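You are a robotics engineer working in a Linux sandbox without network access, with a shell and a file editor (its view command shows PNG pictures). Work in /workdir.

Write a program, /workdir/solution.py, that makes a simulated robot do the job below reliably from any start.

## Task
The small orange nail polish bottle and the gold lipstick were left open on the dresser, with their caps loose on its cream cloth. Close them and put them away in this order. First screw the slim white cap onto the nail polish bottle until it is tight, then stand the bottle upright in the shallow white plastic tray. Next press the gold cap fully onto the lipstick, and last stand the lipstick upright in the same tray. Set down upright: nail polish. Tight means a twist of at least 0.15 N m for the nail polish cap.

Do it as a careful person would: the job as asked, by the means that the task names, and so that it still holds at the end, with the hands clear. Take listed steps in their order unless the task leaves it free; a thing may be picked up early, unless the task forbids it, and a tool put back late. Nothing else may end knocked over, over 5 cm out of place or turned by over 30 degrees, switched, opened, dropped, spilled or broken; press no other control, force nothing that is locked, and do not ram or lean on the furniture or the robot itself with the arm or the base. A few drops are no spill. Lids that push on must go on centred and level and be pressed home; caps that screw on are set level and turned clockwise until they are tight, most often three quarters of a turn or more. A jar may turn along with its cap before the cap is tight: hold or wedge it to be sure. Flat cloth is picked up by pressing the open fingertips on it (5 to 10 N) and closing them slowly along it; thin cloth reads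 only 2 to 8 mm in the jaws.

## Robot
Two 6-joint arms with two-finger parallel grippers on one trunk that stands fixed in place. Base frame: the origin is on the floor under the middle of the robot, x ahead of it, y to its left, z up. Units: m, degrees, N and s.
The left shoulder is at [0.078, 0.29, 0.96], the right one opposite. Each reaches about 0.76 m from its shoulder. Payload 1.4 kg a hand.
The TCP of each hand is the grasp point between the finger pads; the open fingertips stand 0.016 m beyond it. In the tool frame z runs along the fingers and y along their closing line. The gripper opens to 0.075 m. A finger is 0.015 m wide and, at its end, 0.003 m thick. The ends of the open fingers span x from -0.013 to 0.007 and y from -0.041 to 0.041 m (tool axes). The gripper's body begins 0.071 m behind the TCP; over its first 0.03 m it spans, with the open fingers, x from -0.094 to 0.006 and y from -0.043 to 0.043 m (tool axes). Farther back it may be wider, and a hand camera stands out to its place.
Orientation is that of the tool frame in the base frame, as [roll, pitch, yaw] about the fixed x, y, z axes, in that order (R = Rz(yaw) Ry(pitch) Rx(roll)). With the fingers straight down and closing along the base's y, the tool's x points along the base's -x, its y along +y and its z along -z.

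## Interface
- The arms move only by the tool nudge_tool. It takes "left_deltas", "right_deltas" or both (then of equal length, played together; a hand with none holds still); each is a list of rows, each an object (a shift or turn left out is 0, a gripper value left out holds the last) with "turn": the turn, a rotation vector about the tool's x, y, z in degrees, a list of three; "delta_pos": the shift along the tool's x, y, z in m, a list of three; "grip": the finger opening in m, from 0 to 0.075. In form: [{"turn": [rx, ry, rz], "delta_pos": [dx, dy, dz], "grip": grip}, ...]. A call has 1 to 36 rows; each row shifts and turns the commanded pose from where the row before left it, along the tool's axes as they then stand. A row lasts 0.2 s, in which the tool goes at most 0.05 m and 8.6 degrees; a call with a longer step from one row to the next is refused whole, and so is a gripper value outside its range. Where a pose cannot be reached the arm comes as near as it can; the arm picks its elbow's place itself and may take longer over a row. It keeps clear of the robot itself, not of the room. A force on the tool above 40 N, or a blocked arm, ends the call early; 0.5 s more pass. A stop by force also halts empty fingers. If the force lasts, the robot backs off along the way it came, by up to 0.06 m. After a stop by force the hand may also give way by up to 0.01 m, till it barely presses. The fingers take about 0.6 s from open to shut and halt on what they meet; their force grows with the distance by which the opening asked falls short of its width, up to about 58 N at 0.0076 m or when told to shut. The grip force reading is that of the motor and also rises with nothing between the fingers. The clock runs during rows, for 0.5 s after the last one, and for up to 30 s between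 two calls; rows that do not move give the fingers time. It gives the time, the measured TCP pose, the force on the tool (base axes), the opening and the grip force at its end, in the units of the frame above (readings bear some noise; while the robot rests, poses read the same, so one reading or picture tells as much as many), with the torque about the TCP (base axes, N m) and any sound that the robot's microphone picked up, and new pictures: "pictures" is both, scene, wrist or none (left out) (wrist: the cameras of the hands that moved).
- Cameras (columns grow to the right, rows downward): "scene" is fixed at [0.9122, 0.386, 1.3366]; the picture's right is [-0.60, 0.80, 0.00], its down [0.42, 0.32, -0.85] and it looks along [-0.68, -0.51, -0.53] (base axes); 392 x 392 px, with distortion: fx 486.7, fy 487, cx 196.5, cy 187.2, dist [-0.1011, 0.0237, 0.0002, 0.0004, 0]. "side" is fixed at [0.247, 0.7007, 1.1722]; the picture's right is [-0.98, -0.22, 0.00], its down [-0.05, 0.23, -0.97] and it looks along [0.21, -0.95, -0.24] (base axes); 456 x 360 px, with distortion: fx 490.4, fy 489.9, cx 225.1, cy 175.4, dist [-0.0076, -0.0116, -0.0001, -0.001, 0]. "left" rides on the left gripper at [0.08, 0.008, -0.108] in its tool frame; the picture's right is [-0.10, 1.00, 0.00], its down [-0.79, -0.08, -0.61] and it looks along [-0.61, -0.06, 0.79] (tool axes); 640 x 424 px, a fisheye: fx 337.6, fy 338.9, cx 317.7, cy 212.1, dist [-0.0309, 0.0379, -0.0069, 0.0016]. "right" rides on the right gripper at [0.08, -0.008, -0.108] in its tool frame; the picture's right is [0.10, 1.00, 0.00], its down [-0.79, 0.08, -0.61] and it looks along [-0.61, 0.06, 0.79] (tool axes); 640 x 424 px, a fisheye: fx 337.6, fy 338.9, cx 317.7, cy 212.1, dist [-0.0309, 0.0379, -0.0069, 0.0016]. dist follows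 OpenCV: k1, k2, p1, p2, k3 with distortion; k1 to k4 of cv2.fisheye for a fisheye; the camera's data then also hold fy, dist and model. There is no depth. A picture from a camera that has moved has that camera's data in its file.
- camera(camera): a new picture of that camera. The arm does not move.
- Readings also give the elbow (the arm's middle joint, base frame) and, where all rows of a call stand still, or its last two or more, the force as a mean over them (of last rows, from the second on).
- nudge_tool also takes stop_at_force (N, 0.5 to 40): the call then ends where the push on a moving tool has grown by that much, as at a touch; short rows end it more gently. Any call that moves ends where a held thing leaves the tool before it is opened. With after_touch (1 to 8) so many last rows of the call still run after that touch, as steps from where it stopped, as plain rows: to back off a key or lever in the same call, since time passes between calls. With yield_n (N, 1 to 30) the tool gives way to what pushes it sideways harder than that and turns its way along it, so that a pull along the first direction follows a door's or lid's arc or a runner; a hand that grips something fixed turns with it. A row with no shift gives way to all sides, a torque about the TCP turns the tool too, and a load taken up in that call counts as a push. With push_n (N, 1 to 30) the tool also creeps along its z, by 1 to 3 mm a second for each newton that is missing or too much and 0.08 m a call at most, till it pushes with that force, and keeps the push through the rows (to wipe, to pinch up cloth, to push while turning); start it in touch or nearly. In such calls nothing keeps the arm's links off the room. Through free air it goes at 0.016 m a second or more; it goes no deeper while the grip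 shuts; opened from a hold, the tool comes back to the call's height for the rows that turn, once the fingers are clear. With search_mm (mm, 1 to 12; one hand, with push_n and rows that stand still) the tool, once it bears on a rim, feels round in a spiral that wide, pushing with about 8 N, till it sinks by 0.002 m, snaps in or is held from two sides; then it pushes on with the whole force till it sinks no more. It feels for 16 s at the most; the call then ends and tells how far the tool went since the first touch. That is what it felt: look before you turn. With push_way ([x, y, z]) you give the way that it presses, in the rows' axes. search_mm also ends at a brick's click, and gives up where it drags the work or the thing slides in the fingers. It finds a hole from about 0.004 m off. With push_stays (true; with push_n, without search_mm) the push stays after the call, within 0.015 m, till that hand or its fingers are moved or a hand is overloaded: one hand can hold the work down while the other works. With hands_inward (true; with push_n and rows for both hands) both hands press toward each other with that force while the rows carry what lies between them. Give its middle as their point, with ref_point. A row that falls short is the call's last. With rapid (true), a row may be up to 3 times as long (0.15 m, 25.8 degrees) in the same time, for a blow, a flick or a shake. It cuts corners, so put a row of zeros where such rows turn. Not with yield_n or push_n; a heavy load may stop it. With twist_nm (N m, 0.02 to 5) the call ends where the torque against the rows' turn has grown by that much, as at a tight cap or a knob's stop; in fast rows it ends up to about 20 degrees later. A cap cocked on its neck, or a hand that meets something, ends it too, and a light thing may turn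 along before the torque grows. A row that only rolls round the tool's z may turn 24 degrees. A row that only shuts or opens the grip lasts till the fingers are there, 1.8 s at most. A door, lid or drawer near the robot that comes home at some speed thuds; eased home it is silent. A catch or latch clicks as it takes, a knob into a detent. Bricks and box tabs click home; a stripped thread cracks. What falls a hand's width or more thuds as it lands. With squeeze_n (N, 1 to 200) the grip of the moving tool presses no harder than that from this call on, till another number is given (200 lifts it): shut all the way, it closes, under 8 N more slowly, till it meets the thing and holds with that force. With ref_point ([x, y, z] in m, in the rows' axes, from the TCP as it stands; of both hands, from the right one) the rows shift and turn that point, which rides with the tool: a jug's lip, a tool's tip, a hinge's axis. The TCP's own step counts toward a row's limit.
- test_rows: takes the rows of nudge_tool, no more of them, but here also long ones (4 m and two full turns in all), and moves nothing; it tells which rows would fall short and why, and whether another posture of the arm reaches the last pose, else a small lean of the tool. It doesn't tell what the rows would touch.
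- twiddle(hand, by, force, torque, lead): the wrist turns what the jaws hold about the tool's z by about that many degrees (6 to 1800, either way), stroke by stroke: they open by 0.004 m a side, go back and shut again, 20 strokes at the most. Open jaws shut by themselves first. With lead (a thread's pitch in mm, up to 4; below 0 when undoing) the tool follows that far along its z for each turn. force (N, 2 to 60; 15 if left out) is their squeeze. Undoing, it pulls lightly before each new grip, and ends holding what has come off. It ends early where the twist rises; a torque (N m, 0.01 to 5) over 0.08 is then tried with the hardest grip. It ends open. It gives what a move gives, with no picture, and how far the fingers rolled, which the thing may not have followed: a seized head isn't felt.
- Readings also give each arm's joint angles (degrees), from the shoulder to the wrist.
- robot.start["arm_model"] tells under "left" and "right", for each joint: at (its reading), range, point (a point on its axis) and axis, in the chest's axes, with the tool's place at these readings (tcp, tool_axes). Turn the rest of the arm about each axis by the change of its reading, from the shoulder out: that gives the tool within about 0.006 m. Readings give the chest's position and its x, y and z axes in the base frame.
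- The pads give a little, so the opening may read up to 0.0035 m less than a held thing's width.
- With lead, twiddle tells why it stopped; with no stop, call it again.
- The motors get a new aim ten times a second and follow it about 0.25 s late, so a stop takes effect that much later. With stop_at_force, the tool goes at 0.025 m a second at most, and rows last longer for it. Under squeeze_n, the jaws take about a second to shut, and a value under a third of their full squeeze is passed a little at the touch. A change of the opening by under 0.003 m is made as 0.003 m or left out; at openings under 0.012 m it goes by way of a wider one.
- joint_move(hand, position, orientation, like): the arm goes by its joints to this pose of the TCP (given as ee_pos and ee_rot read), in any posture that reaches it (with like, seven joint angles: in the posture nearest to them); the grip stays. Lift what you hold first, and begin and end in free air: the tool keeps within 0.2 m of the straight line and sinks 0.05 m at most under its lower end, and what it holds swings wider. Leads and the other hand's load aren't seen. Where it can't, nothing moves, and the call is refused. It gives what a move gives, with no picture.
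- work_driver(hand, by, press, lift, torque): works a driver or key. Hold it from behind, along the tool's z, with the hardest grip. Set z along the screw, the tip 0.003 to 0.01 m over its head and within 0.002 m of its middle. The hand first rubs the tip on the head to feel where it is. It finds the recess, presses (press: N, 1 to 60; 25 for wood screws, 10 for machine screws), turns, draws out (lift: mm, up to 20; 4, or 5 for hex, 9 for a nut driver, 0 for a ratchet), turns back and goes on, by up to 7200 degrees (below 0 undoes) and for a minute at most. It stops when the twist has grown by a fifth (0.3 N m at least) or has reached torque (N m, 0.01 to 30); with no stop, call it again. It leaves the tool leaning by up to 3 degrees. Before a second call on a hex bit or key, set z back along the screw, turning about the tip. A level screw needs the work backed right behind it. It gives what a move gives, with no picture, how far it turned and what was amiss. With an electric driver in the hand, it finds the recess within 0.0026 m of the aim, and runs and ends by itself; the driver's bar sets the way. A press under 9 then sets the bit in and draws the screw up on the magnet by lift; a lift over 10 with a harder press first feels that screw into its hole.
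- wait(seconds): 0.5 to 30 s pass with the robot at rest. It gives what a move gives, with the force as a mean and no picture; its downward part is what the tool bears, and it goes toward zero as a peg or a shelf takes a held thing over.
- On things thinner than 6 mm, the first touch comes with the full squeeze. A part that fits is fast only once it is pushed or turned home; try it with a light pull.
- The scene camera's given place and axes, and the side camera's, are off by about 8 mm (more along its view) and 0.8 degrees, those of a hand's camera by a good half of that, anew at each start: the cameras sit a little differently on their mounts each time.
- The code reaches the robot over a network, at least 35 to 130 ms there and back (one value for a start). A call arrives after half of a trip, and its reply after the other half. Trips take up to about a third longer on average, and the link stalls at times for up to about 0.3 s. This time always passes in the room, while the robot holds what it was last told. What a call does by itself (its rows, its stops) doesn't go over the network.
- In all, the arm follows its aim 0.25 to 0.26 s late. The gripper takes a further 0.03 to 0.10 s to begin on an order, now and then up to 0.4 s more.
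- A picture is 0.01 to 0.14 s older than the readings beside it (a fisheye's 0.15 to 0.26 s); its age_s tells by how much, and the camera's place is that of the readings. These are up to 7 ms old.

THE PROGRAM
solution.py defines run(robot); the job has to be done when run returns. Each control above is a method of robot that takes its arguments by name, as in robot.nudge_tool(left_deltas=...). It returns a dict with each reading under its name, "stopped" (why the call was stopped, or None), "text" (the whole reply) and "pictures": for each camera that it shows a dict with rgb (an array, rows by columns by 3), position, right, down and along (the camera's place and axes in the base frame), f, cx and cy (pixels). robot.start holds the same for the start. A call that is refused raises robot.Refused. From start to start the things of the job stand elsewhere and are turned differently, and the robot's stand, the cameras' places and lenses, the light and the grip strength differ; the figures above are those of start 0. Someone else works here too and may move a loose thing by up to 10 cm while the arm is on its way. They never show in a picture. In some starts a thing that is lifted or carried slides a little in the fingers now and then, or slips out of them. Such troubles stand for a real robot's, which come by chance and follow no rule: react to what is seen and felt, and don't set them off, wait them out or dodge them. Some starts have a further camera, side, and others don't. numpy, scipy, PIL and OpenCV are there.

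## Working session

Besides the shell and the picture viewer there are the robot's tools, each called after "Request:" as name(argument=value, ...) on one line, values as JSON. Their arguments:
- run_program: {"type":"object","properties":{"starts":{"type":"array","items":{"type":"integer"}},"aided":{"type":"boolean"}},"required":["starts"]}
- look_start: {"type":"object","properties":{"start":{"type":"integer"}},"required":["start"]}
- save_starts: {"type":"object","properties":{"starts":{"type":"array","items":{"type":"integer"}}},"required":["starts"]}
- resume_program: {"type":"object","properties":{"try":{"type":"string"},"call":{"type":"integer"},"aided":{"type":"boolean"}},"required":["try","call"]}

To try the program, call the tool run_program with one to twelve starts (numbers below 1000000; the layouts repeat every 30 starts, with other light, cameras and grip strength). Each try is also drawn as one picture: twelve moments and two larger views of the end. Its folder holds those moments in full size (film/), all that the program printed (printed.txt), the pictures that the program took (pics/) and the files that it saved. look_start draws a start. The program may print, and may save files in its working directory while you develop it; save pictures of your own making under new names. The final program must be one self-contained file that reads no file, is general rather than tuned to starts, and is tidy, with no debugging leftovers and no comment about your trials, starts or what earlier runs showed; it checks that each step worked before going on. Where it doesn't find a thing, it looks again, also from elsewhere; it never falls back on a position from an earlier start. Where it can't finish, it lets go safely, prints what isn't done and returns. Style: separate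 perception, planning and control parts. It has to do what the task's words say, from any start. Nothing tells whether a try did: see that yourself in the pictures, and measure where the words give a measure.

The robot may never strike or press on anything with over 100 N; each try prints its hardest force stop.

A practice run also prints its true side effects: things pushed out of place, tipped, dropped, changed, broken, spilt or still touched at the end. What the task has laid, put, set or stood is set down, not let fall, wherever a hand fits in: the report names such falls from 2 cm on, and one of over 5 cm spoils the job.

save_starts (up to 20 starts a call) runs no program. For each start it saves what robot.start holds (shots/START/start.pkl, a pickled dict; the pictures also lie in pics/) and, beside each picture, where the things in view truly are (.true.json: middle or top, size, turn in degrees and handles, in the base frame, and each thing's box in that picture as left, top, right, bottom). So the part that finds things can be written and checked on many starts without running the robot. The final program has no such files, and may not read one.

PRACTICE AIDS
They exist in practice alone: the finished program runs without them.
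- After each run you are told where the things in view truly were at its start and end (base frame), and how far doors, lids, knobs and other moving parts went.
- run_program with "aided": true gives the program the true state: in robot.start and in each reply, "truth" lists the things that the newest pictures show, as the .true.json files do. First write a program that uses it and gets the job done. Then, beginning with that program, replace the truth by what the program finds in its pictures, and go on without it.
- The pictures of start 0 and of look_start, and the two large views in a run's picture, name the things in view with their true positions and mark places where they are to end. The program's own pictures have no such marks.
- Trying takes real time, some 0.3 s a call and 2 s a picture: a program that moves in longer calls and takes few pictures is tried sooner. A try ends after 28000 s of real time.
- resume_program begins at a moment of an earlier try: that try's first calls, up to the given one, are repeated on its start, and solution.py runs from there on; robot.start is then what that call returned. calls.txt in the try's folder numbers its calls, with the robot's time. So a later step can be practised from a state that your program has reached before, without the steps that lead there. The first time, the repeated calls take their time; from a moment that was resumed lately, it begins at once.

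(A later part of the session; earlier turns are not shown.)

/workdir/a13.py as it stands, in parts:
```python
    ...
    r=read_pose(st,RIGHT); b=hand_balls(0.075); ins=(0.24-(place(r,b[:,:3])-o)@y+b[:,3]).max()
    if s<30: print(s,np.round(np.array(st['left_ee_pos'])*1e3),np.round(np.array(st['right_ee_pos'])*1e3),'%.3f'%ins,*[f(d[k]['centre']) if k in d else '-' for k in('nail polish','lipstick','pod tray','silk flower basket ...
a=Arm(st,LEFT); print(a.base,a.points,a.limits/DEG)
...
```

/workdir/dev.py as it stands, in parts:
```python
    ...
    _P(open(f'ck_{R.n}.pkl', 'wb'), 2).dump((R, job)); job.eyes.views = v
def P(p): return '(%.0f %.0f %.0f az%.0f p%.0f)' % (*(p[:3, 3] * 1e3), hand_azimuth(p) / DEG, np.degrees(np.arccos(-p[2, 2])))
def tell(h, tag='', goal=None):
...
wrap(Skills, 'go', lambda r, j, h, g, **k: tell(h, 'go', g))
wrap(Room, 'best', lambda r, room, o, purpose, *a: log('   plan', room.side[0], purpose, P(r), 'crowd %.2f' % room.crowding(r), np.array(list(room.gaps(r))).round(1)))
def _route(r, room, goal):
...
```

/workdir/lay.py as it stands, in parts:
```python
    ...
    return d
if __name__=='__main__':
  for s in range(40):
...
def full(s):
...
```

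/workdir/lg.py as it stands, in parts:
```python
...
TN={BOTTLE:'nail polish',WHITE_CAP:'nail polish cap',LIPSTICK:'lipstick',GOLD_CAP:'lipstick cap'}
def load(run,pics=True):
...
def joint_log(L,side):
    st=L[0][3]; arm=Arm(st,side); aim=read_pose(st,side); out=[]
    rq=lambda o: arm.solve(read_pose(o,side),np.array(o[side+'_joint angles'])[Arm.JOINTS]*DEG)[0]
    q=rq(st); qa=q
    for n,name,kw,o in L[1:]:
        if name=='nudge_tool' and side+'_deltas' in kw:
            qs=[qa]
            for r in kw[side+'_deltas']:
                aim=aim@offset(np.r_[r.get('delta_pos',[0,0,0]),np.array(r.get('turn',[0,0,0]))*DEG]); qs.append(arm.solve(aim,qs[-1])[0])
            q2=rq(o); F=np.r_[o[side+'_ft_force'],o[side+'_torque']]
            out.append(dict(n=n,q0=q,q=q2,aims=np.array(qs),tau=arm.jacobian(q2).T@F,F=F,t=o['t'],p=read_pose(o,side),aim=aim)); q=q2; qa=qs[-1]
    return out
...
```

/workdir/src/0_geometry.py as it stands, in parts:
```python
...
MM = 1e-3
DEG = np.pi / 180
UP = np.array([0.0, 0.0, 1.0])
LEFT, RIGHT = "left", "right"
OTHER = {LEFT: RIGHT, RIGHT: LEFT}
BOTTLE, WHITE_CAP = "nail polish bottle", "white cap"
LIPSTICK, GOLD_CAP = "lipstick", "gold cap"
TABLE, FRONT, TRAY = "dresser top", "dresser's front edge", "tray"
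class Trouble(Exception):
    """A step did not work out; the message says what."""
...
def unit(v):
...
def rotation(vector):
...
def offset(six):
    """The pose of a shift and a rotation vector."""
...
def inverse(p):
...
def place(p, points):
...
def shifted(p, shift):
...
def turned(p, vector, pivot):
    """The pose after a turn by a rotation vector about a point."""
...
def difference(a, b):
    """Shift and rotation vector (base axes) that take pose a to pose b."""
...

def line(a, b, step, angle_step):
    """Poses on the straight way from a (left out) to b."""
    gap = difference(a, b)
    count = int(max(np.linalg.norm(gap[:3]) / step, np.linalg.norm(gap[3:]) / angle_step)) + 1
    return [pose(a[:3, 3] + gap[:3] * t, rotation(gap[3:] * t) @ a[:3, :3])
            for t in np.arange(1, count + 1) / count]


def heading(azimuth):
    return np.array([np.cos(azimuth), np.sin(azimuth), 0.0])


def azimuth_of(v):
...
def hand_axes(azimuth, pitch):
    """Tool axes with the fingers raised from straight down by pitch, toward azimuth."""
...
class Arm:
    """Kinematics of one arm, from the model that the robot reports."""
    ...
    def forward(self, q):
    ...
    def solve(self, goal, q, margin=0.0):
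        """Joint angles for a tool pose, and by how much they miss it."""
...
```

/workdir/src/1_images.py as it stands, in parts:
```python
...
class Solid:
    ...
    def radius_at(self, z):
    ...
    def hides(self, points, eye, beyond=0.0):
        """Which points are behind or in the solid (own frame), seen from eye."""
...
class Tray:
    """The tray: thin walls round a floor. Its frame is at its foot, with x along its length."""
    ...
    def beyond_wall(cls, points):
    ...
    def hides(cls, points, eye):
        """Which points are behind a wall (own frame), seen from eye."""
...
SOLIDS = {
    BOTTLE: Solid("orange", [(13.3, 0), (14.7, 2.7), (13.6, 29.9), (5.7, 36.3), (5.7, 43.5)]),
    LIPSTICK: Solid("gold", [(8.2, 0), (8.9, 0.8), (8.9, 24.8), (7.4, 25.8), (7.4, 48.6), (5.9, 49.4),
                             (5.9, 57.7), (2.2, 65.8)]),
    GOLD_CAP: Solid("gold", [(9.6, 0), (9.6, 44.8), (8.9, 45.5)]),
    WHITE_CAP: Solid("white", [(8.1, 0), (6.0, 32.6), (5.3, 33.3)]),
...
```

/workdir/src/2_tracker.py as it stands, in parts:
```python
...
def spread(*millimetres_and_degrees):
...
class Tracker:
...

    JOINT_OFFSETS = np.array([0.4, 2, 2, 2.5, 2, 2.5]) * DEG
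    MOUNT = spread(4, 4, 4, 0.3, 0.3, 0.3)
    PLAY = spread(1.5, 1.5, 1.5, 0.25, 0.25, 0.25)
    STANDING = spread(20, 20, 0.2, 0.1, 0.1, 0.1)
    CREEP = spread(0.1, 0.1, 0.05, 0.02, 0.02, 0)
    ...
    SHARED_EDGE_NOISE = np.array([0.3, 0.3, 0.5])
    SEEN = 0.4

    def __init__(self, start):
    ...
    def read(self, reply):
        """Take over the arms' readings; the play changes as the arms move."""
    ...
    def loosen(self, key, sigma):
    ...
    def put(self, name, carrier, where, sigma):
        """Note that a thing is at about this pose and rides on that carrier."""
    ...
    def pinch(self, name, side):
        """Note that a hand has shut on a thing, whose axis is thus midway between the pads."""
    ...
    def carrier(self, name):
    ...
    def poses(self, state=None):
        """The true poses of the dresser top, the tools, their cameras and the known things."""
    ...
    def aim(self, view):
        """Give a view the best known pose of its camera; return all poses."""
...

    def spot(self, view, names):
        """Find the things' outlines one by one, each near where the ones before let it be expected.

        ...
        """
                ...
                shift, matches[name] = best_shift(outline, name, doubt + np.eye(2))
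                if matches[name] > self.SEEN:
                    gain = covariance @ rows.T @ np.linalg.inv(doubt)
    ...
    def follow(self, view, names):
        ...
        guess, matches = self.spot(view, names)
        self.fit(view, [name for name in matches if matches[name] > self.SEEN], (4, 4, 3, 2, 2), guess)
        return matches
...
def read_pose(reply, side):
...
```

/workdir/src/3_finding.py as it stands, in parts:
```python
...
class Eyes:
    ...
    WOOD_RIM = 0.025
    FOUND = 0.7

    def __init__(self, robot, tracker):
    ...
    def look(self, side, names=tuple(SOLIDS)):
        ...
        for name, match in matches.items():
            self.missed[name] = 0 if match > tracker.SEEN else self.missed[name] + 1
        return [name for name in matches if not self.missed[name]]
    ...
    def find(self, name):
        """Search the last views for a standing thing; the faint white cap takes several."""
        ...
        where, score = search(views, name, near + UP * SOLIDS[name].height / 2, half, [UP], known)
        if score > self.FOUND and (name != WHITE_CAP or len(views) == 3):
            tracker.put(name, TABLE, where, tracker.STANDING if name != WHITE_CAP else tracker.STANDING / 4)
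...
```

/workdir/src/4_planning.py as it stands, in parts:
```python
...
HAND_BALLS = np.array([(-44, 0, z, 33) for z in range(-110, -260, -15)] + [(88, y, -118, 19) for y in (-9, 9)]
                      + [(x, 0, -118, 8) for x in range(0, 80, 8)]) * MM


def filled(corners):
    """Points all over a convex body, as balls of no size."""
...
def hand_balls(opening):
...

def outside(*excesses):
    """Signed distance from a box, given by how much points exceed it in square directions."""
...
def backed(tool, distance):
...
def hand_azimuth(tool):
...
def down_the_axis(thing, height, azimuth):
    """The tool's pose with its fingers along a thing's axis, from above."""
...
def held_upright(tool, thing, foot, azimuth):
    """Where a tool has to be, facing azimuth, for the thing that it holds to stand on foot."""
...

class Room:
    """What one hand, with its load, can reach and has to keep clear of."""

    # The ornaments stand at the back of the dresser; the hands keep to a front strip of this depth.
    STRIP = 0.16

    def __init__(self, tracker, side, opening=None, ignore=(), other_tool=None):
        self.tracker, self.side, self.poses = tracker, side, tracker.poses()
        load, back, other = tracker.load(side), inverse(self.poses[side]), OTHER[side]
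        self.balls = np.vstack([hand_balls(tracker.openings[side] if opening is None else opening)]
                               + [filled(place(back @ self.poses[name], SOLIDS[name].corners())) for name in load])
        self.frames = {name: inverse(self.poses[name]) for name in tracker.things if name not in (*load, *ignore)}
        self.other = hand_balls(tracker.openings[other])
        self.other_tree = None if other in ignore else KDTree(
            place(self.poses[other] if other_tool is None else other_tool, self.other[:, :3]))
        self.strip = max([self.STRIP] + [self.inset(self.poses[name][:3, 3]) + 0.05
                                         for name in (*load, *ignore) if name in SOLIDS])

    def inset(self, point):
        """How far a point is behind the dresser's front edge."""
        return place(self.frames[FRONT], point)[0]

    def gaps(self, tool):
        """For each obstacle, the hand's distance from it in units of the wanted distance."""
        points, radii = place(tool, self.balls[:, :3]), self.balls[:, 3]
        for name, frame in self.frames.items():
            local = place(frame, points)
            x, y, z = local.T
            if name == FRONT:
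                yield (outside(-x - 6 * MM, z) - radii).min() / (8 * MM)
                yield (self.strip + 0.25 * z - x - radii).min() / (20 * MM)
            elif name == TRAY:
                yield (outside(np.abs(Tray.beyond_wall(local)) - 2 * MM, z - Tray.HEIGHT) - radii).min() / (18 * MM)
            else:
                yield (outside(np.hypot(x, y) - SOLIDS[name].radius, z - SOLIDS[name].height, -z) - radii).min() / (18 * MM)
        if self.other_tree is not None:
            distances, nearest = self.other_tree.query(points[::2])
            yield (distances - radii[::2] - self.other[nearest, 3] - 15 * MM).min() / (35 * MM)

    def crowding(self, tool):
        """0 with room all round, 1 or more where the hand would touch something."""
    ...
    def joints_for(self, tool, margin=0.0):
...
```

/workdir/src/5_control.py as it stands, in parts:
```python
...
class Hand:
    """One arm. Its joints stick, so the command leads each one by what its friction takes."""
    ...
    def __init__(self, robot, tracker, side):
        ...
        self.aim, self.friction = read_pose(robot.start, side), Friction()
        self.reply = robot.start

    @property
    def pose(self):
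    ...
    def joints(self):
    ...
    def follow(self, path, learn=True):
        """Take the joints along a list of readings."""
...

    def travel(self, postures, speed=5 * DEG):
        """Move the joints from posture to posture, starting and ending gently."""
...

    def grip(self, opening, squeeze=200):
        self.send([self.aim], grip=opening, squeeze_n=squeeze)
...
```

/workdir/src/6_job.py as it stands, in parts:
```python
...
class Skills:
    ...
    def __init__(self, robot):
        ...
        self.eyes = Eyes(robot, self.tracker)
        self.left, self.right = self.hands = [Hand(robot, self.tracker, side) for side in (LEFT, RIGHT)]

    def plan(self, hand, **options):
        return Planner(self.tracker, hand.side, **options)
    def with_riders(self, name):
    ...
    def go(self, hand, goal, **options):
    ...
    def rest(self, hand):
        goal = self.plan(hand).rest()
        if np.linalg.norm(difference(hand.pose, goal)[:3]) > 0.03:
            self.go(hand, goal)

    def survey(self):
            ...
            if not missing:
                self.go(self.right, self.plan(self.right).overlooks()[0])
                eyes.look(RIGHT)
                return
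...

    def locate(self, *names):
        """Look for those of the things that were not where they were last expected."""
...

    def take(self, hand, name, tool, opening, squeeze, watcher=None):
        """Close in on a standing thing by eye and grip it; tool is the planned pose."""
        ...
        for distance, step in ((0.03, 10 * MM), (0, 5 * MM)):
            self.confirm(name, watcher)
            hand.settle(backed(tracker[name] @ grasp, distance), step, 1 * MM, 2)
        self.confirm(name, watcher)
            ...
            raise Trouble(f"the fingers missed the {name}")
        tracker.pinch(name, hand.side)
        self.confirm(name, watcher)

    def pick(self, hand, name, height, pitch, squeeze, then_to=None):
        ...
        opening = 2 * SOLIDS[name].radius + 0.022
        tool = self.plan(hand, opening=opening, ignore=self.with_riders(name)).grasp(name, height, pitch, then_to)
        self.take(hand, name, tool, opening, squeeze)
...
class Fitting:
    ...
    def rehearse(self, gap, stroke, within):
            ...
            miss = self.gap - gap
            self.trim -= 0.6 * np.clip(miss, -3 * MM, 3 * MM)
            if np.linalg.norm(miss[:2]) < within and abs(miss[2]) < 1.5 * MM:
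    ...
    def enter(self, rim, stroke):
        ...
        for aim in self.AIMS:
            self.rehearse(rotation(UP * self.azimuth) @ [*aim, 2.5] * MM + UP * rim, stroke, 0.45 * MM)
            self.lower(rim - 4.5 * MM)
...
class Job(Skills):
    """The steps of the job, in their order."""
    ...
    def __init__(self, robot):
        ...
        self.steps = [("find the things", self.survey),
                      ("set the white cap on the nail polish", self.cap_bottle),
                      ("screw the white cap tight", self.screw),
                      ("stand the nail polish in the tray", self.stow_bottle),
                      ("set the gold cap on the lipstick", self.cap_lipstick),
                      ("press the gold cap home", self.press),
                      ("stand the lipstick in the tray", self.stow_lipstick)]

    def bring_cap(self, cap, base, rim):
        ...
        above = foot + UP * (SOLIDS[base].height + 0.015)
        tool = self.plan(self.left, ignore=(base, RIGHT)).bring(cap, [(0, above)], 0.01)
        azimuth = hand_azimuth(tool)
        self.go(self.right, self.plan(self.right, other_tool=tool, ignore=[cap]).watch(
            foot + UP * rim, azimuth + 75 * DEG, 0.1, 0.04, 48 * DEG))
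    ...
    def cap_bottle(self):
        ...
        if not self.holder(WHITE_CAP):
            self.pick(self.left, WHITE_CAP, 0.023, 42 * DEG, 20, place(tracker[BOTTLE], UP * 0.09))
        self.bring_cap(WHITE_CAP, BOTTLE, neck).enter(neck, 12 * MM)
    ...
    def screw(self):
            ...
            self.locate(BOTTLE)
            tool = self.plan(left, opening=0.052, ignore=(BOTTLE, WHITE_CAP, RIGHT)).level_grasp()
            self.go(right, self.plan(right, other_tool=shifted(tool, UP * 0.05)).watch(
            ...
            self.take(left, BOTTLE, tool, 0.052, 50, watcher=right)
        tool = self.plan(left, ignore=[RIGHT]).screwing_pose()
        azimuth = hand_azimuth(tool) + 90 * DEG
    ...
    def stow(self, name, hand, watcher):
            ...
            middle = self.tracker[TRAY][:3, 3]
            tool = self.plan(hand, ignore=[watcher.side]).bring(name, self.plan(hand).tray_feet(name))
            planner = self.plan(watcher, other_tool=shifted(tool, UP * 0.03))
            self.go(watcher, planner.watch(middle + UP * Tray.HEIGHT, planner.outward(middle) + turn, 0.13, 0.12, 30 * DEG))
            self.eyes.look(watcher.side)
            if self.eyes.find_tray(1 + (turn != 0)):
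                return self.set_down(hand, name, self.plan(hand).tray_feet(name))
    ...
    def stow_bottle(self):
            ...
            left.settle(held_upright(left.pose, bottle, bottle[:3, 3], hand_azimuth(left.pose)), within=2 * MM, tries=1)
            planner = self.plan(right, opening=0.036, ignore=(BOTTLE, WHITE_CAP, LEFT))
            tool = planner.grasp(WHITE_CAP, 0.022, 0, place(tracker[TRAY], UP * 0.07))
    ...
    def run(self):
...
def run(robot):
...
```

```bash
cd /workdir && cp -r src src_v1 && python3 - <<'EOF'
import re
p='src/4_planning.py'; s=open(p).read()
i=s.index('class Room:')
s=s[:i]+'''class Room:
    """What one hand, with its load, can reach and has to keep clear of.

    work names the things that the hand may touch. other_tool is the pose that
    the other hand will have, if not its present one; alone leaves that hand out.
    """

    # The ornaments stand at the back of the dresser; the hands keep to a front strip of this depth.
    STRIP = 0.175

    def __init__(self, tracker, side, opening=None, work=(), other_tool=None, alone=False):
        self.tracker, self.side, self.poses = tracker, side, tracker.poses()
        self.base, other = tracker.arms[side].base, OTHER[side]
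        self.balls, self.other = self.loaded_hand(side, opening), self.loaded_hand(other)
        self.frames = {name: inverse(self.poses[name]) for name in tracker.things
                       if name not in (*work, *tracker.load(side), *tracker.load(other))}
        self.other_tree = None if alone else KDTree(
            place(self.poses[other] if other_tool is None else other_tool, self.other[:, :3]))
        self.strip = max([self.STRIP] + [self.inset(name) + 0.04 for name in (*work, *tracker.load(side))])

    def loaded_hand(self, side, opening=None):
        back = inverse(self.poses[side])
        return np.vstack([hand_balls(opening or self.tracker.openings[side])] + [
            filled(place(back @ self.poses[name], SOLIDS[name].corners())) for name in self.tracker.load(side)])

    def inset(self, name):
        """How far a thing is behind the dresser's front edge."""
        return place(self.frames[FRONT], self.poses[name][:3, 3])[0]

    def gaps(self, tool):
        """For each obstacle, the hand's distance from it in units of the wanted distance."""
        points, radii = place(tool, self.balls[:, :3]), self.balls[:, 3]
        for name, frame in self.frames.items():
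            local = place(frame, points)
            x, y, z = local.T
            if name == FRONT:
                yield (outside(-x - 6 * MM, z) - radii).min() / (8 * MM)
                yield (self.strip - x - radii).min() / (25 * MM)
            elif name == TRAY:
                yield (outside(np.abs(Tray.beyond_wall(local)) - 2 * MM, z - Tray.HEIGHT) - radii).min() / (18 * MM)
            else:
                solid = SOLIDS[name]
                yield (outside(np.hypot(x, y) - solid.radius, z - solid.height, -z) - radii).min() / (18 * MM)
        yield (outside(*(points - self.base - TRUNK_EDGE).T[::2]) - radii).min() / (20 * MM)
        if self.other_tree is not None:
            distances, nearest = self.other_tree.query(points[::2])
            yield (distances - radii[::2] - self.other[nearest, 3] - 15 * MM).min() / (35 * MM)

    def crowding(self, tool):
        """0 with room all round, 1 or more where the hand would touch something."""
        return sum(max(0, 1 - gap) ** 2 for gap in self.gaps(tool))

    def reaches(self, *tools):
        near = self.tracker.joints[self.side]
        return all(self.tracker.joints_for(self.side, tool, near, 4 * DEG)[1] < 0.3 * MM for tool in tools)

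    def effort(self, *tools):
        """The worst crowding at some poses; infinite if one is out of reach."""
        return max(map(self.crowding, tools)) if self.reaches(*tools) else np.inf

    def best(self, options, purpose, further_cost=lambda tool: 0):
        """Of some (cost, tool pose, poses on its way), the tool pose with the least cost in all."""
        least, choice = np.inf, None
        for cost, *tools in sorted(options, key=lambda option: option[0]):
            if cost < least:
                cost += self.crowding(tools[0])
            if cost < least:
                cost += self.effort(*tools)
            if cost < least:
                cost += further_cost(tools[0])
            if cost < least:
                least, choice = cost, tools[0]
        if choice is None:
            raise Trouble(f"the {self.side} hand finds no way to {purpose}")
        return choice

    def route(self, goal):
        """The corners of a way to goal, lifted or drawn to the front as far as it takes to keep clear."""
        def cost(corners):
            tools = [start] + [tool for a, b in zip([start] + corners, corners) for tool in line(a, b, 0.015, 6 * DEG)]
            steps = [np.linalg.norm(difference(a, b) * [1, 1, 1, 0.1, 0.1, 0.1]) for a, b in zip(tools, tools[1:])]
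            return 0.02 * len(corners) + sum(step * (1 + 40 * self.crowding(tool)) for step, tool in zip(steps, tools))

        start, routes = self.poses[self.side], [[goal]]
        for rise in (0, 0.025, 0.05, 0.09):
            top = max(start[2, 3], goal[2, 3]) + rise
            for back in (0, 0.05):
                corners = [shifted(end, UP * (top - end[2, 3]) - heading(hand_azimuth(end)) * back) for end in (start, goal)]
                if self.reaches(*corners):
                    routes += [corners + [goal], [corners[0], goal], [corners[1], goal]]
        return min(routes, key=cost)


class Planner(Room):
    """Chooses one hand's poses for the steps of the job."""

    TURNS = np.array([0, -12, 12, -24, 24, -36, 36, -50, 50]) * DEG
    STAND_OFF = 0.05

    def outward(self, point):
        """The azimuth from the shoulder to a point."""
        return azimuth_of(point - self.base)

    @property
    def inward(self):
        """The azimuth from the dresser's front to its back."""
        return azimuth_of(self.poses[FRONT][:3, 0])

    def overlooks(self):
        """Poses from which the left camera overlooks the space in front of the robot."""
        return [pose(self.base * [1, 1, 0] + heading(bearing * DEG) * radius + UP * height,
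                     hand_axes(azimuth * DEG, pitch * DEG))
                for radius, bearing, height, azimuth, pitch in [
                    (0.47, -25, 0.99, -30, 27), (0.47, -12, 0.95, -25, 35), (0.47, -38, 0.97, -50, 25),
                    (0.48, -30, 0.95, -20, 35), (0.52, -5, 0.96, -45, 40), (0.42, -25, 0.98, -35, 15)]]

    def watch(self, point, azimuth, distance, height, pitch):
        """A pose about so far from a point and above it, with a free view of it."""
        def things_in_the_way(tool):
            eye = place(tool, self.tracker.mounts[self.side][:3, 3])
            return sum(SOLIDS.get(name, Tray).hides(place(frame, [point]), place(frame, eye))[0]
                       for name, frame in self.frames.items()
                       if name != FRONT and np.linalg.norm(place(frame, point)[:2]) > 0.02)

        options = [(0.5 * abs(turn) + 3 * (farther + higher),
                    pose(point - heading(azimuth + turn) * (distance + farther) + UP * (height + higher),
                         hand_axes(azimuth + turn, pitch)))
                   for turn in self.TURNS for farther in (0, 0.015, 0.03, 0.05, 0.08) for higher in (0, 0.02, 0.04, 0.07)]
        return self.best(options, "look on", things_in_the_way)

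    def grasp(self, name, height, pitch, then_to=None):
        """A pose that takes a standing thing at this height, and that can go on to the point then_to."""
        def going_on(tool):
            axes = rotation(UP * (self.outward(then_to) - hand_azimuth(tool))) @ tool[:3, :3]
            return 0 if self.reaches(pose(then_to, axes)) else np.inf

        point, options = place(self.poses[name], UP * height), []
        then_to = point if then_to is None else then_to
        for turn in self.TURNS:
            for more in np.arange(-min(20 * DEG, pitch), 70 * DEG - pitch, 4 * DEG):
                tool = pose(point, hand_axes(self.outward(point) + turn, pitch + more))
                options.append((0.5 * (abs(turn) + abs(more)), tool, backed(tool, self.STAND_OFF), shifted(tool, UP * 0.03)))
        return self.best(options, f"take the {name}", going_on)

    def bring(self, name, feet, rise=0.03):
        """A pose in which the held thing stands upright on one of the (cost, point) feet."""
        options = []
        for cost, foot in feet:
            for turn in self.TURNS:
                tool = held_upright(self.poses[self.side], self.poses[name], foot, self.outward(foot) + turn)
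                options.append((cost + 0.5 * abs(turn), shifted(tool, UP * 0.01), tool, shifted(tool, UP * rise)))
        return shifted(self.best(options, f"bring the {name} to its place"), -UP * 0.01)

    def level_grasp(self):
        """A pose that holds the bottle low and from the side, which leaves its cap to the other hand."""
        options = []
        for turn in self.TURNS * 0.6:
            azimuth = self.inward - 15 * DEG + turn
            tool = backed(pose(place(self.poses[BOTTLE], UP * 0.014), hand_axes(azimuth, 85 * DEG)), 0.007)
            options.append((0.5 * abs(turn), tool, backed(tool, self.STAND_OFF)))
        return self.best(options, "hold the bottle")

    def screwing_pose(self):
        """Where to hold the bottle, near the front edge, so that the other hand has room to turn the cap."""
        def turning(tool):
            return 3 * other.effort(*(down_the_axis(tool @ seat, height, hand_azimuth(tool) + roll * DEG)
                                      for height, roll in ((0.06, 90), (0.025, 60), (0.025, 30), (0.025, 0))))

        other = Planner(self.tracker, OTHER[self.side], 0.03, alone=True)
        seat, options = inverse(self.poses[self.side]) @ self.poses[WHITE_CAP], []
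        middle = place(self.frames[FRONT], self.poses[TRAY][:3, 3])[1]
        for along in np.arange(-0.04, 0.11, 0.02):
            for inset in (0.06, 0.05, 0.04):
                foot = place(self.poses[FRONT], [inset, middle + along, Tray.HEIGHT + 0.018])
                lean = np.cross(heading(other.outward(foot)), UP)
                for turn in self.TURNS[:5]:
                    tool = held_upright(self.poses[self.side], self.poses[BOTTLE], foot, self.inward - 12 * DEG + turn)
                    options += [(3 * abs(along) - 20 * inset + 0.5 * abs(turn) + 2 * tilt, turned(tool, lean * tilt, foot))
                                for tilt in np.array([0, 8, 16, 24]) * DEG]
        return self.best(options, "offer the cap", turning)

    def tray_feet(self, name):
        """(cost, point) places on the tray's floor: the bottle goes to the right end, the lipstick to the left."""
        tray = self.poses[TRAY]
        end = np.sign(tray[1, 0]) * (1 if name == LIPSTICK else -1)
        return [(10 * np.hypot(along - 0.035, across), place(tray, [end * along, across, Tray.FLOOR]))
                for along in (0.05, 0.035, 0.02, 0, -0.02, -0.035, -0.05) for across in (-0.015, 0, 0.015)]

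    def cloth_feet(self, inset):
        """(cost, point) places on the cloth beside the tray, about so far from the front edge and near the shoulder."""
        feet = [place(self.poses[FRONT], [inset + deeper, along, 0])
                for along in np.arange(-0.2, 0.2, 0.02) for deeper in (0, 0.015)]
        return [(5 * np.linalg.norm(foot - self.base), np.r_[foot[:2], self.tracker.table_height]) for foot in feet
                if Tray.beyond_wall(place(self.frames[TRAY], foot)) > 0.06 and foot[1] > self.poses[TRAY][1, 3]
                and all(np.linalg.norm(place(self.frames[name], foot)) > 0.07 for name in SOLIDS if name in self.frames)]


'''
s=s.replace('''                      + [(x, 0, -118, 8) for x in range(0, 80, 8)]) * MM
''','''                      + [(x, 0, -118, 8) for x in range(0, 80, 8)]) * MM
# The upper front edge of the beam that the arms stand on, from an arm's foot.
TRUNK_EDGE = np.array([0.085, 0, -0.02])
''')
open(p,'w').write(s)
EOF
python3 - <<'EOF'
import pickle,numpy as np,cv2
st=pickle.load(open('/workdir/shots/0/start.pkl','rb'))
ims=[]
for c in('scene','side'):
    p=st['pictures'][c]; im=cv2.resize(p['rgb'][...,::-1],None,fx=2,fy=2,interpolation=cv2.INTER_CUBIC)
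    R=np.array([p['right'],p['down'],p['along']])
    for (x,z),col in (((0.145,0.90),(0,255,0)),((0.145,0.86),(0,0,255)),((0.06,0.90),(255,255,0))):
        for y in np.arange(-0.4,0.41,0.02):
            l=R@(np.array([x,y,z])-p['position']); u=l[:2]/l[2]; r2=u@u; u=u*(1+p['dist'][0]*r2+p['dist'][1]*r2*r2)*p['f']+[p['cx'],p['cy']]
            if l[2]>0 and r2<0.6: cv2.circle(im,tuple((u*2).astype(int).tolist()),2,col,-1)
    ims.append(im[:720,:784])
cv2.imwrite('/workdir/pics/a.png',np.hstack(ims))
EOF
```

```text
(no output)
```

View /workdir/pics/a.png

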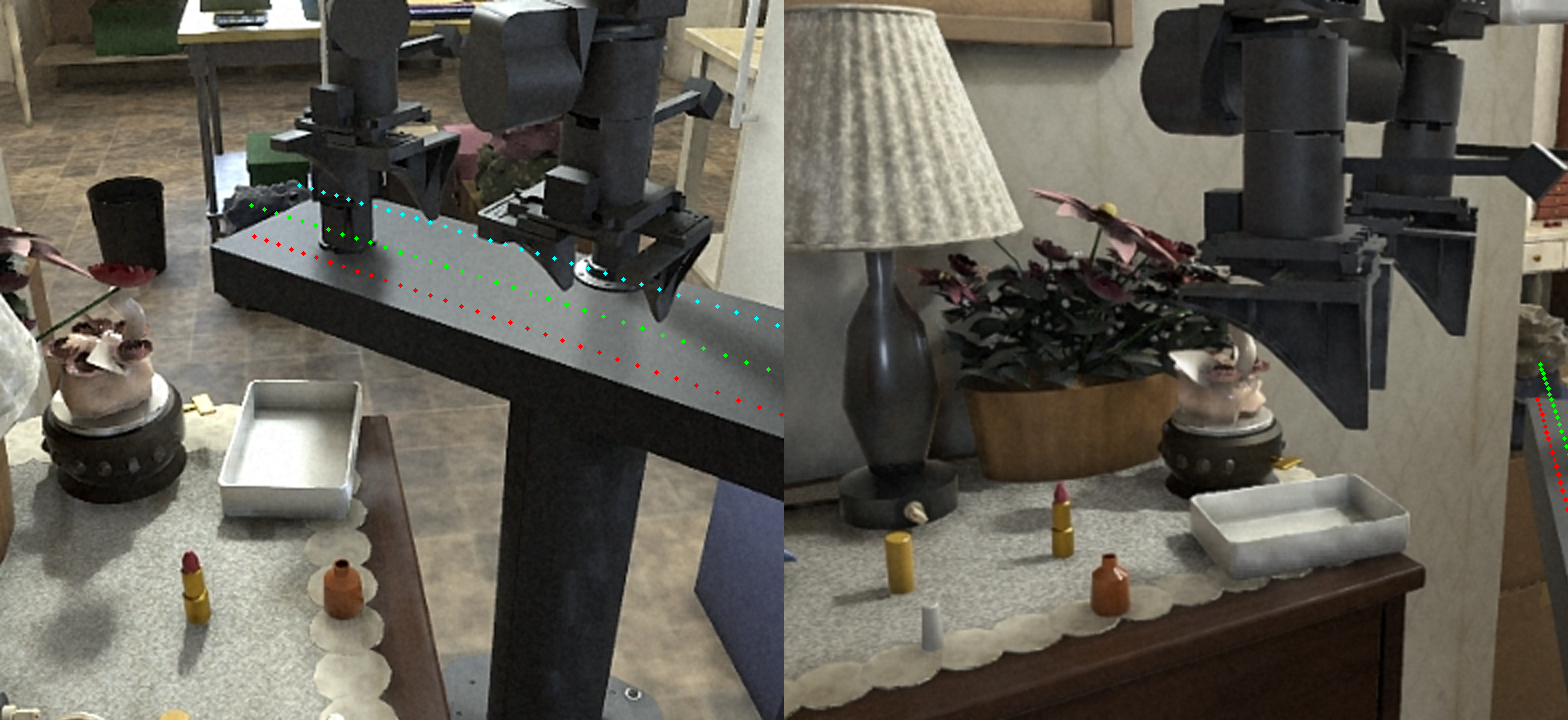

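```bash
cd /workdir && python3 - <<'EOF'
import pickle,numpy as np,cv2
st=pickle.load(open('/workdir/shots/0/start.pkl','rb'))
A=[];b=[]
for c,pts in(('scene',[(107.5,123.5),(392,222.5)]),('side',[(371.5,201.5),(392,285)])):
    p=st['pictures'][c]; R=np.array([p['right'],p['down'],p['along']]); K=np.array([[p['f'],0,p['cx']],[0,p['fy'],p['cy']],[0,0,1]])
    for u in cv2.undistortPoints(np.array(pts,float)[:,None],K,np.array(p['dist']))[:,0]:
        d=np.r_[u,1]@R; n=np.array([d[2],-d[0]]); n/=np.linalg.norm(n); A.append(n); b.append(n@np.array(p['position'])[[0,2]])
print(np.linalg.lstsq(np.array(A),np.array(b),rcond=None))
for s in range(0,40,5): print(pickle.load(open(f'/workdir/shots/{s}/start.pkl','rb'))['chest position'])
EOF
```

```text
(array([0.14841278, 0.8312427 ]), array([6.22980426e-06]), np.int32(2), array([1.8770973 , 0.69029394]))
[-0.0001, 0.0002, 0.9601]
[0.0001, 0.0001, 0.9599]
[0.0002, -0.0001, 0.96]
[-0.0001, -0.0, 0.9601]
[-0.0, 0.0001, 0.9601]
[0.0001, 0.0, 0.9599]
[-0.0, -0.0, 0.9599]
[-0.0002, -0.0001, 0.96]
```

```bash
cd /workdir && python3 - <<'EOF'
def sub(p,a,b,n=1):
    s=open(p).read(); assert s.count(a)>=1,(p,a); open(p,'w').write(s.replace(a,b) if n==0 else s.replace(a,b,n))
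p='src/4_planning.py'
sub(p,"np.array([0.085, 0, -0.02])","np.array([0.09, 0, -0.08])")
sub(p,'''def outside(*excesses):''','''def placed_balls(tool, balls, base):
    """A hand's balls at a pose, and one for the wrist motor, which faces away from the arm's base."""
    wrist = place(tool, [-0.044, 0, -0.185])
    motor = wrist + 0.058 * unit(np.cross(tool[:3, 2], np.cross(UP, wrist - base)))
    return np.vstack([motor, place(tool, balls[:, :3])]), np.r_[0.035, balls[:, 3]]


def outside(*excesses):''')
sub(p,'''        self.balls, self.other = self.loaded_hand(side, opening), self.loaded_hand(other)
''','''        self.balls = self.loaded_hand(side, opening)
''')
sub(p,'''        self.other_tree = None if alone else KDTree(
            place(self.poses[other] if other_tool is None else other_tool, self.other[:, :3]))
''','''        points, self.other_radii = placed_balls(self.poses[other] if other_tool is None else other_tool,
                                                self.loaded_hand(other), tracker.arms[other].base)
        self.other_points = None if alone else KDTree(points)
''')
sub(p,"points, radii = place(tool, self.balls[:, :3]), self.balls[:, 3]","points, radii = placed_balls(tool, self.balls, self.base)")
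sub(p,'''        if self.other_tree is not None:
            distances, nearest = self.other_tree.query(points[::2])
            yield (distances - radii[::2] - self.other[nearest, 3] - 15 * MM).min() / (35 * MM)''','''        if self.other_points is not None:
            distances, nearest = self.other_points.query(points[::2])
            yield (distances - radii[::2] - self.other_radii[nearest] - 15 * MM).min() / (35 * MM)''')
p='src/5_control.py'
s=open(p).read(); i=s.index('    def travel('); j=s.index('    def grip(')
s=s[:i]+'''    def travel(self, corners):
        """Move briskly from corner to corner, starting and ending each leg gently."""
        path = [self.joints]
        for a, b in zip([self.pose] + corners, corners):
            count = len(line(a, b, 22 * MM, 4.5 * DEG)) + 1
            for share in 0.5 - 0.5 * np.cos(np.pi * np.arange(1, count + 1) / count):
                path.append(self.tracker.joints_for(self.side, between(a, b, share), path[-1])[0])
        self.follow(path[1:])

'''+s[j:]
open(p,'w').write(s)
p='src/0_geometry.py'
s=open(p).read(); i=s.index('def line('); j=s.index('def heading(')
s=s[:i]+'''def between(a, b, share):
    gap = difference(a, b) * share
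    return pose(a[:3, 3] + gap[:3], rotation(gap[3:]) @ a[:3, :3])


def line(a, b, step, angle_step):
    """Poses on the straight way from a (left out) to b."""
    gap = difference(a, b)
    count = int(max(np.linalg.norm(gap[:3]) / step, np.linalg.norm(gap[3:]) / angle_step)) + 1
    return [between(a, b, (k + 1) / count) for k in range(count)]


'''+s[j:]
open(p,'w').write(s)

p='src/2_tracker.py'
sub(p,"    SEEN = 0.4\n","    SEEN, SEEN_IN_HAND = 0.4, 0.2\n")
sub(p,'''    def spot(self, view, names):''','''    def is_seen(self, name, match):
        """Whether an outline matches well enough; the fingers shade and hide much of a held thing."""
        return match > (self.SEEN_IN_HAND if self.carrier(name) in self.arms else self.SEEN)

    def spot(self, view, names):''')
sub(p,"if matches[name] > self.SEEN:","if self.is_seen(name, matches[name]):")
sub(p,"if matches[name] > self.SEEN]","if self.is_seen(name, matches[name])]")
p='src/3_finding.py'
sub(p,"0 if match > tracker.SEEN else","0 if tracker.is_seen(name, match) else")
sub(p,"FOUND = 0.7\n","FOUND = 0.74\n")
sub(p,"len(views) == 3","len(views) > 1")

p='src/6_job.py'
sub(p,'''        self.left, self.right = self.hands = [Hand(robot, self.tracker, side) for side in (LEFT, RIGHT)]
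''','''        self.left, self.right = self.hands = [Hand(robot, self.tracker, side) for side in (LEFT, RIGHT)]
        self.lost = set()
''')
sub(p,'''        goal = self.plan(hand).rest()
        if np.linalg.norm(difference(hand.pose, goal)[:3]) > 0.03:
            self.go(hand, goal)
''','''        if np.linalg.norm(difference(hand.pose, hand.home)[:3]) > 0.03:
            self.go(hand, hand.home)
''')
sub(p,'''                self.go(self.right, self.plan(self.right).overlooks()[0])
''','''                planner, point = self.plan(self.right), tracker[BOTTLE][:3, 3]
                self.go(self.right, planner.watch(point, planner.outward(point), 0.19, 0.17, 20 * DEG))
''')
s=open(p).read(); i=s.index('    def locate('); j=s.index('    def take(')
s=s[:i]+'''    def locate(self, name):
        """Look for a thing, if it was not where it was last expected."""
        eyes = self.eyes
        if name not in self.lost:
            return
        eyes.views, eyes.missed[name] = [], 1
        self.rest(self.right)
        for goal in self.plan(self.left).overlooks():
            self.go(self.left, goal)
            eyes.look(LEFT)
            for other in SOLIDS:
                if eyes.missed[other] and self.tracker.carrier(other) == TABLE:
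                    eyes.find(other)
            if not eyes.missed[name]:
                return self.lost.discard(name)
        raise Trouble(f"cannot find the {name}")

    def sees(self, name, *hands):
        """Whether these hands' cameras show a thing, or its cap, where it is expected."""
        return bool({seen for hand in hands for seen in self.eyes.look(hand.side)} & set(self.with_riders(name)))

    def confirm(self, name, *hands):
        if not self.sees(name, *hands):
            self.tracker.loosen(name, spread(4, 4, 1, 1, 1, 0))
            if not self.sees(name, *hands):
                self.lost.add(name)
                raise Trouble(f"the {name} is not where it was")

'''+s[j:]
open(p,'w').write(s)
sub(p,'''        self.confirm(name, watcher)
        if np.linalg.norm(difference(hand.pose, tracker[name] @ grasp)[:3]) > 1.2 * MM:''','''        self.eyes.look(watcher.side)
        if np.linalg.norm(difference(hand.pose, tracker[name] @ grasp)[:3]) > 1.2 * MM:''')
sub(p,'''        tracker.pinch(name, hand.side)
        self.confirm(name, watcher)''','''        tracker.pinch(name, hand.side)
        self.eyes.look(watcher.side)''')
sub(p,"ignore=self.with_riders(name)","work=self.with_riders(name)")
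sub(p,"ignore=(base, RIGHT)","work=[base], alone=True")
sub(p,"other_tool=tool, ignore=[cap]","other_tool=tool")
sub(p,"ignore=(BOTTLE, WHITE_CAP, RIGHT)","work=(BOTTLE, WHITE_CAP), alone=True")
sub(p,"ignore=[RIGHT]","alone=True")
sub(p,"ignore=[watcher.side]","alone=True")
sub(p,"ignore=(BOTTLE, WHITE_CAP, LEFT)","alone=True")
sub(p,"WHITE_CAP, 0.023, 42 * DEG, 20,","WHITE_CAP, 0.027, 42 * DEG, 30,")
sub(p,"self.trim -= 0.6 * np.clip","self.trim -= max(0.9 / (count + 1), 0.35) * np.clip")
sub(p,"stroke, 0.45 * MM)","stroke, 0.55 * MM)")
p='src/5_control.py'
sub(p,'''        self.reply = robot.start
''','''        self.reply, self.home = robot.start, self.aim
''')
EOF
cat > x.py <<'EOF'
STOP_AT_TROUBLE=True
EOF
cat > sim.py <<'EOF'
# kinematics-only rehearsal of the job on saved layouts
from lg import *
import lay,time
def P(p): return '(%.0f %.0f %.0f az%.0f p%.0f)' % (*(p[:3, 3] * 1e3), hand_azimuth(p) / DEG, np.degrees(np.arccos(-p[2, 2])))
class Fake:
    Refused=RuntimeError
    def __init__(s,n,verbose):
        s.start=pickle.load(open(f'shots/{n}/start.pkl','rb')); s.d,s.o,s.x,s.y=lay.full(n); s.verbose=verbose
        s.arms={h:Arm(s.start,h) for h in(LEFT,RIGHT)}; s.aim={h:read_pose(s.start,h) for h in s.arms}
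        s.q={h:a.solve(s.aim[h],np.array(s.start[h+'_joint angles'])[Arm.JOINTS]*DEG)[0] for h,a in s.arms.items()}; s.w={h:0.075 for h in s.arms}; s.t=0; s.worst={}; s.step=''
    def rec(s,k,v):
        if v<s.worst.get(k,(9,))[0]: s.worst[k]=(v,s.step)
    def check(s,h,room):
        tool=s.arms[h].forward(s.q[h]); pts,r=placed_balls(tool,room.balls,room.base); X=(pts-s.o)@s.x; I=0.24-(pts-s.o)@s.y; Z=pts[:,2]-0.802
        s.rec('flow',(outside(np.abs(X-0.05)-0.09,0.186-I,0.13-Z,Z-0.32)-r).min()); s.rec('box',(outside(np.hypot(X,I-0.24)-0.062,Z-0.16)-r).min())
        s.rec('lamp',(outside(np.hypot(X-0.303,I-0.341)-0.128,0.22-Z)-r).min()); s.rec('top',(outside(-I,Z)-r).min())
        s.rec('beam',(outside(pts[:,0]-0.15,pts[:,2]-0.835)-r).min())
        d,k=room.other_points.query(pts); near=(d-r-room.other_radii[k]); s.rec('hand',near[(pts-tool[:3,3])@tool[:3,2]<-0.04].min())
        if TRAY in room.frames: l=place(room.frames[TRAY],pts); s.rec('tray',(outside(np.abs(Tray.beyond_wall(l))-0.001,l[:,2]-0.035)-r).min())
        for n,f in room.frames.items():
            if n in SOLIDS and n not in s.work: l=place(f,pts); s.rec('thing',(outside(np.hypot(l[:,0],l[:,1])-SOLIDS[n].radius,l[:,2]-SOLIDS[n].height)-r).min())
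    def nudge_tool(s,**k):
        for h,a in s.arms.items():
            rows=k.get(h+'_deltas',[])
            if len(rows)>4: room=Room(s.job.tracker,h)
            for i,r in enumerate(rows):
                s.aim[h]=s.aim[h]@offset(np.r_[r['delta_pos'],np.array(r['turn'])*DEG]); q,miss=a.solve(s.aim[h],s.q[h]); s.rec('miss',-miss)
                sl=np.array([0.2,0.8,0.5,0.35,0.3,0.2])*DEG; s.q[h]=np.clip(s.q[h],q-sl,q+sl); s.t+=0.2
                if 'grip' in r: s.w[h]=r['grip'] or s.width(h)
                if len(rows)>4 and i%2 and not s.contact: s.check(h,room)
        return s.reply()
    def width(s,h):
        T=s.job.tracker; return max(2*SOLIDS[n].radius_at(l[2]) for n in SOLIDS for l in [place(inverse(T[n]),T[h][:3,3])] if np.hypot(*l[:2])<0.02)
    def wait(s,**k): return s.reply()
    def reply(s):
        o=dict(stopped=None); s.t+=0.65
        for h,a in s.arms.items():
            p=a.forward(s.q[h]); o.update({h+'_ee_pos':p[:3,3],h+'_ee_rot':Rotation.from_matrix(p[:3,:3]).as_euler('xyz',degrees=True),h+'_joint angles':np.insert(s.q[h]/DEG,2,0),h+'_width':s.w[h],h+'_torque':np.array([0,0,(1 if h==RIGHT else -1)*0.5*(s.rolled>4.7)]),h+'_ft_force':np.zeros(3)})
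        return o
    rolled=0; contact=False; work=()
def simulate(n,verbose=False,moved={}):
    F=Fake(n,verbose); job=F.job=Job(F); T=job.tracker; d=F.d
    def look(side,names=tuple(SOLIDS)):
        if not T.things:
            T.state[T.blocks[TABLE]]=0.802; sg=T.STANDING
            for k,t in TN.items(): T.put(k,TABLE,pose([*(F.o+moved[k][0]*F.x+(0.24-moved[k][1])*F.y if k in moved else d[t]['centre'])[:2],0.802]),sg); job.eyes.missed[k]=0
            T.put(TRAY,TABLE,pose([*d['pod tray']['centre'][:2],0.802],rotation(UP*d['pod tray']['yaw']*DEG)),sg)
            T.put(FRONT,TABLE,pose(F.o+0.24*F.y+0.25*F.x+UP*0.802,rotation(UP*azimuth_of(-F.y))),sg)
        return list(names)
    job.eyes.look=look; job.eyes.find_tray=lambda *a:True
    def roll(h,start,a,b): F.rolled+=max(0,b-a); _roll(h,start,a,b)
    def sink(h,goal,fall,lift_first=True):
        low=min([(goal@inverse(h.pose)@T[k])[2,3] for k in T.load(h.side)]+[1])-0.802
        F.contact=low<0.002; _sink(h,shifted(goal,UP*max(0,-low)),fall,lift_first); F.contact=False
    def best(room,o,purpose,*a):
        t=time.time(); r=_best(room,o,purpose,*a); c=room.crowding(r); F.step=F.step.split(':')[0]+':'+room.side[0]+purpose[:4]
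        if verbose or c>0.35: print('  ',F.step,purpose,P(r),'x%.0f in%.0f'%((r[:3,3]-F.o)@F.x*1e3,240-(r[:3,3]-F.o)@F.y*1e3),'crowd %.2f'%c,np.array(list(room.gaps(r))).round(1),'%.1fs'%(time.time()-t))
        return r
    Hand.roll,Hand.sink,Room.best=roll,sink,best; Hand.press=lambda *a,**k:SNAP.pop(0) if SNAP else True
    for name,f in _steps.items():
        def g(j,f=f,name=name): F.step=name; F.work=(BOTTLE,WHITE_CAP) if name in('cap_bottle','screw','stow_bottle') else (LIPSTICK,GOLD_CAP); return f(j)
        job.steps=[(st[0],(lambda g=g:g(job)),*st[2:]) if getattr(st[1],'__name__','')==name else st for st in job.steps]
    import io,contextlib
    job.run()
    print(n,'t%.0f'%F.t,' '.join('%s %.0f(%s)'%(k,v*1e3,st) for k,(v,st) in F.worst.items() if v<dict(miss=-0.001,top=0.004).get(k,0.014)))
_roll,_sink,_best=Hand.roll,Hand.sink,Room.best; SNAP=[]
_steps={n:getattr(Job,n) for n in('survey','cap_bottle','screw','stow_bottle','cap_lipstick','press','stow_lipstick')}
if __name__=='__main__':
    v='v' in sys.argv
    for n in [int(a) for a in sys.argv[1:] if a.isdigit()]:
        SNAP[:]=[False]*('nosnap' in sys.argv); simulate(n,v)
EOF
time python3 sim.py 0 1 v
```

```text
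   survey:rlook look on (348 -75 972 az38 p20) x18 in34 crowd 0.00 [11.4 18.4 11.8 18.7  6.7 19.1  3.4 10.4  2.2] 0.0s
   cap_bottle:ltake take the white cap (604 122 829 az-18 p42) x339 in64 crowd 0.00 [ 3.6  6.9  3.9  6.7  1.3  2.8 14.8  4.3] 0.0s
   cap_bottle:lbrin bring the white cap to its place (498 42 898 az-31 p42) x207 in50 crowd 0.00 [ 4.9  8.6  5.5  8.6  3.6 10.8] 0.0s
   cap_bottle:rlook look on (416 -39 885 az44 p48) x92 in53 crowd 0.00 [ 5.5  6.1 13.1  1.8  8.5  2.4  7.4  1.2] 0.0s
   screw:lhold hold the bottle (495 48 817 az-62 p85) x209 in43 crowd 0.08 [ 4.9  7.6  3.3  0.7  4.4 10.1] 0.0s
   screw:rlook look on (403 -32 907 az38 p45) x88 in40 crowd 0.00 [ 6.2  6.   7.1 14.   3.  11.1  3.2  7.1  2. ] 0.0s
   screw:loffe offer the cap (353 -84 870 az-59 p85) x15 in43 crowd 0.00 [10.7 17.4  1.1  6.5  4.4  4.6] 0.2s
   stow_bottle:rtake take the white cap (356 -90 916 az35 p0) x13 in50 crowd 0.00 [ 8.9 15.2  3.5 12.3  2.8  9.9] 0.0s
   stow_bottle:rbrin bring the nail polish bottle to its place (347 -131 877 az31 p0) x-21 in73 crowd 0.00 [ 8.8 15.9  1.8  1.7  1.6  8.8] 0.1s
   stow_bottle:llook look on (297 -8 957 az-52 p30) x26 in-50 crowd 0.00 [13.6 19.2  6.9 18.   7.   7.7  1.4] 0.0s
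   stow_bottle:rbrin bring the nail polish bottle to its place (347 -131 877 az31 p0) x-21 in73 crowd 0.00 [ 8.8 15.9  1.8  1.7  1.6  8.8  1.1] 0.0s
   cap_lipstick:ltake take the gold cap (672 49 836 az-34 p48) x339 in164 crowd 0.03 [16.1 16.4  4.4  9.3  2.3  0.8 18.9  5.2] 0.1s
   cap_lipstick:lbrin bring the gold cap to its place (570 -40 927 az-34 p48) x204 in159 crowd 0.00 [ 9.9  9.6  5.3 11.3  1.  14.6] 0.0s
   cap_lipstick:rlook look on (446 -79 891 az17 p48) x87 in103 crowd 0.01 [2.3 1.2 6.3 2.2 9.2 1.2 7.4 0.9] 0.1s
   stow_lipstick:lbrin bring the lipstick to its place (405 -91 876 az-49 p48) x48 in84 crowd 0.00 [2.5 2.3 2.1 1.7 4.  7. ] 0.1s
   stow_lipstick:rlook look on (253 -153 957 az19 p30) x-105 in26 crowd 0.00 [ 6.8  5.9  5.9 17.2  3.7  6.8  1.7] 0.0s
   stow_lipstick:lbrin bring the lipstick to its place (405 -91 876 az-49 p48) x48 in84 crowd 0.00 [2.5 2.3 2.1 1.7 4.  7.  1.3] 0.1s
Done.
0 t201 hand 8(stow_lipstick:lbrin)
   survey:rlook look on (318 -131 972 az33 p20) x-6 in39 crowd 0.00 [11.4 19.5 13.3 20.1  6.7 19.1  3.2  9.3  3.9] 0.0s
   cap_bottle:ltake take the white cap (593 81 829 az-22 p42) x340 in66 crowd 0.00 [ 5.2  8.1  3.9  7.   1.3  2.8 14.4  5.2] 0.0s
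   cap_bottle:lbrin bring the white cap to its place (477 -27 898 az-38 p42) x181 in68 crowd 0.00 [ 5.5  9.3  3.3  8.6  3.1 10.3] 0.0s
   cap_bottle:rlook look on (385 -96 886 az37 p48) x67 in58 crowd 0.00 [ 5.5  7.9 14.6  1.9  8.5  2.4  5.4  1.2] 0.0s
   screw:lhold hold the bottle (475 -20 817 az-70 p85) x184 in62 crowd 0.08 [ 5.   8.1  1.5  0.7  3.5 10.7] 0.0s
   screw:rlook look on (373 -87 907 az30 p45) x64 in43 crowd 0.00 [ 6.2  6.   8.9 15.5  3.2 11.1  3.3  5.5  2. ] 0.0s
   screw:loffe offer the cap (356 -103 870 az-60 p85) x41 in43 crowd 0.00 [10.2 16.2  1.   6.5  4.4  4.8] 0.2s
   stow_bottle:rtake take the white cap (359 -109 916 az33 p0) x39 in50 crowd 0.00 [ 8.6 14.2  3.5 12.3  2.7 10.1] 0.0s
   stow_bottle:rbrin bring the nail polish bottle to its place (357 -159 878 az25 p0) x4 in86 crowd 0.03 [ 7.7 14.5  1.8  1.7  0.8  9. ] 0.1s
   stow_bottle:llook look on (305 -31 957 az-53 p30) x52 in-44 crowd 0.00 [13.7 18.   6.8 17.7  6.8  8.   1.7] 0.0s
   stow_bottle:rbrin bring the nail polish bottle to its place (357 -159 878 az25 p0) x4 in86 crowd 0.03 [ 7.7 14.5  1.8  1.7  0.8  9.   1.4] 0.1s
   cap_lipstick:ltake take the gold cap (660 7 836 az-38 p48) x340 in166 crowd 0.01 [15.  15.1  5.4  9.   2.3  0.9 18.5  4.7] 0.1s
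   cap_lipstick:lbrin bring the gold cap to its place (569 -102 927 az-38 p48) x200 in186 crowd 0.01 [ 8.8  8.4  4.8 11.3  0.9 14.8] 0.0s
   cap_lipstick:rlook look on (423 -135 891 az13 p48) x69 in112 crowd 0.04 [3.6 2.8 7.4 2.2 9.2 0.8 6.2 1.4] 0.1s
   stow_lipstick:lbrin bring the lipstick to its place (409 -112 876 az-50 p48) x74 in86 crowd 0.00 [2.5 2.5 2.1 1.7 5.  7.3] 0.1s
   stow_lipstick:rlook look on (267 -194 957 az27 p30) x-86 in52 crowd 0.00 [ 6.8  5.9  5.9 17.2  2.8  7.1  1.9] 0.0s
   stow_lipstick:lbrin bring the lipstick to its place (409 -112 876 az-50 p48) x74 in86 crowd 0.00 [2.5 2.5 2.1 1.7 5.  7.3 1.7] 0.1s
Done.
1 t205 flow 10(stow_lipstick:lbrin) top 2(cap_lipstick:rlook) tray 14(stow_lipstick:lbrin)
real	0m24.591s
user	0m24.177s
sys	0m0.102s
```

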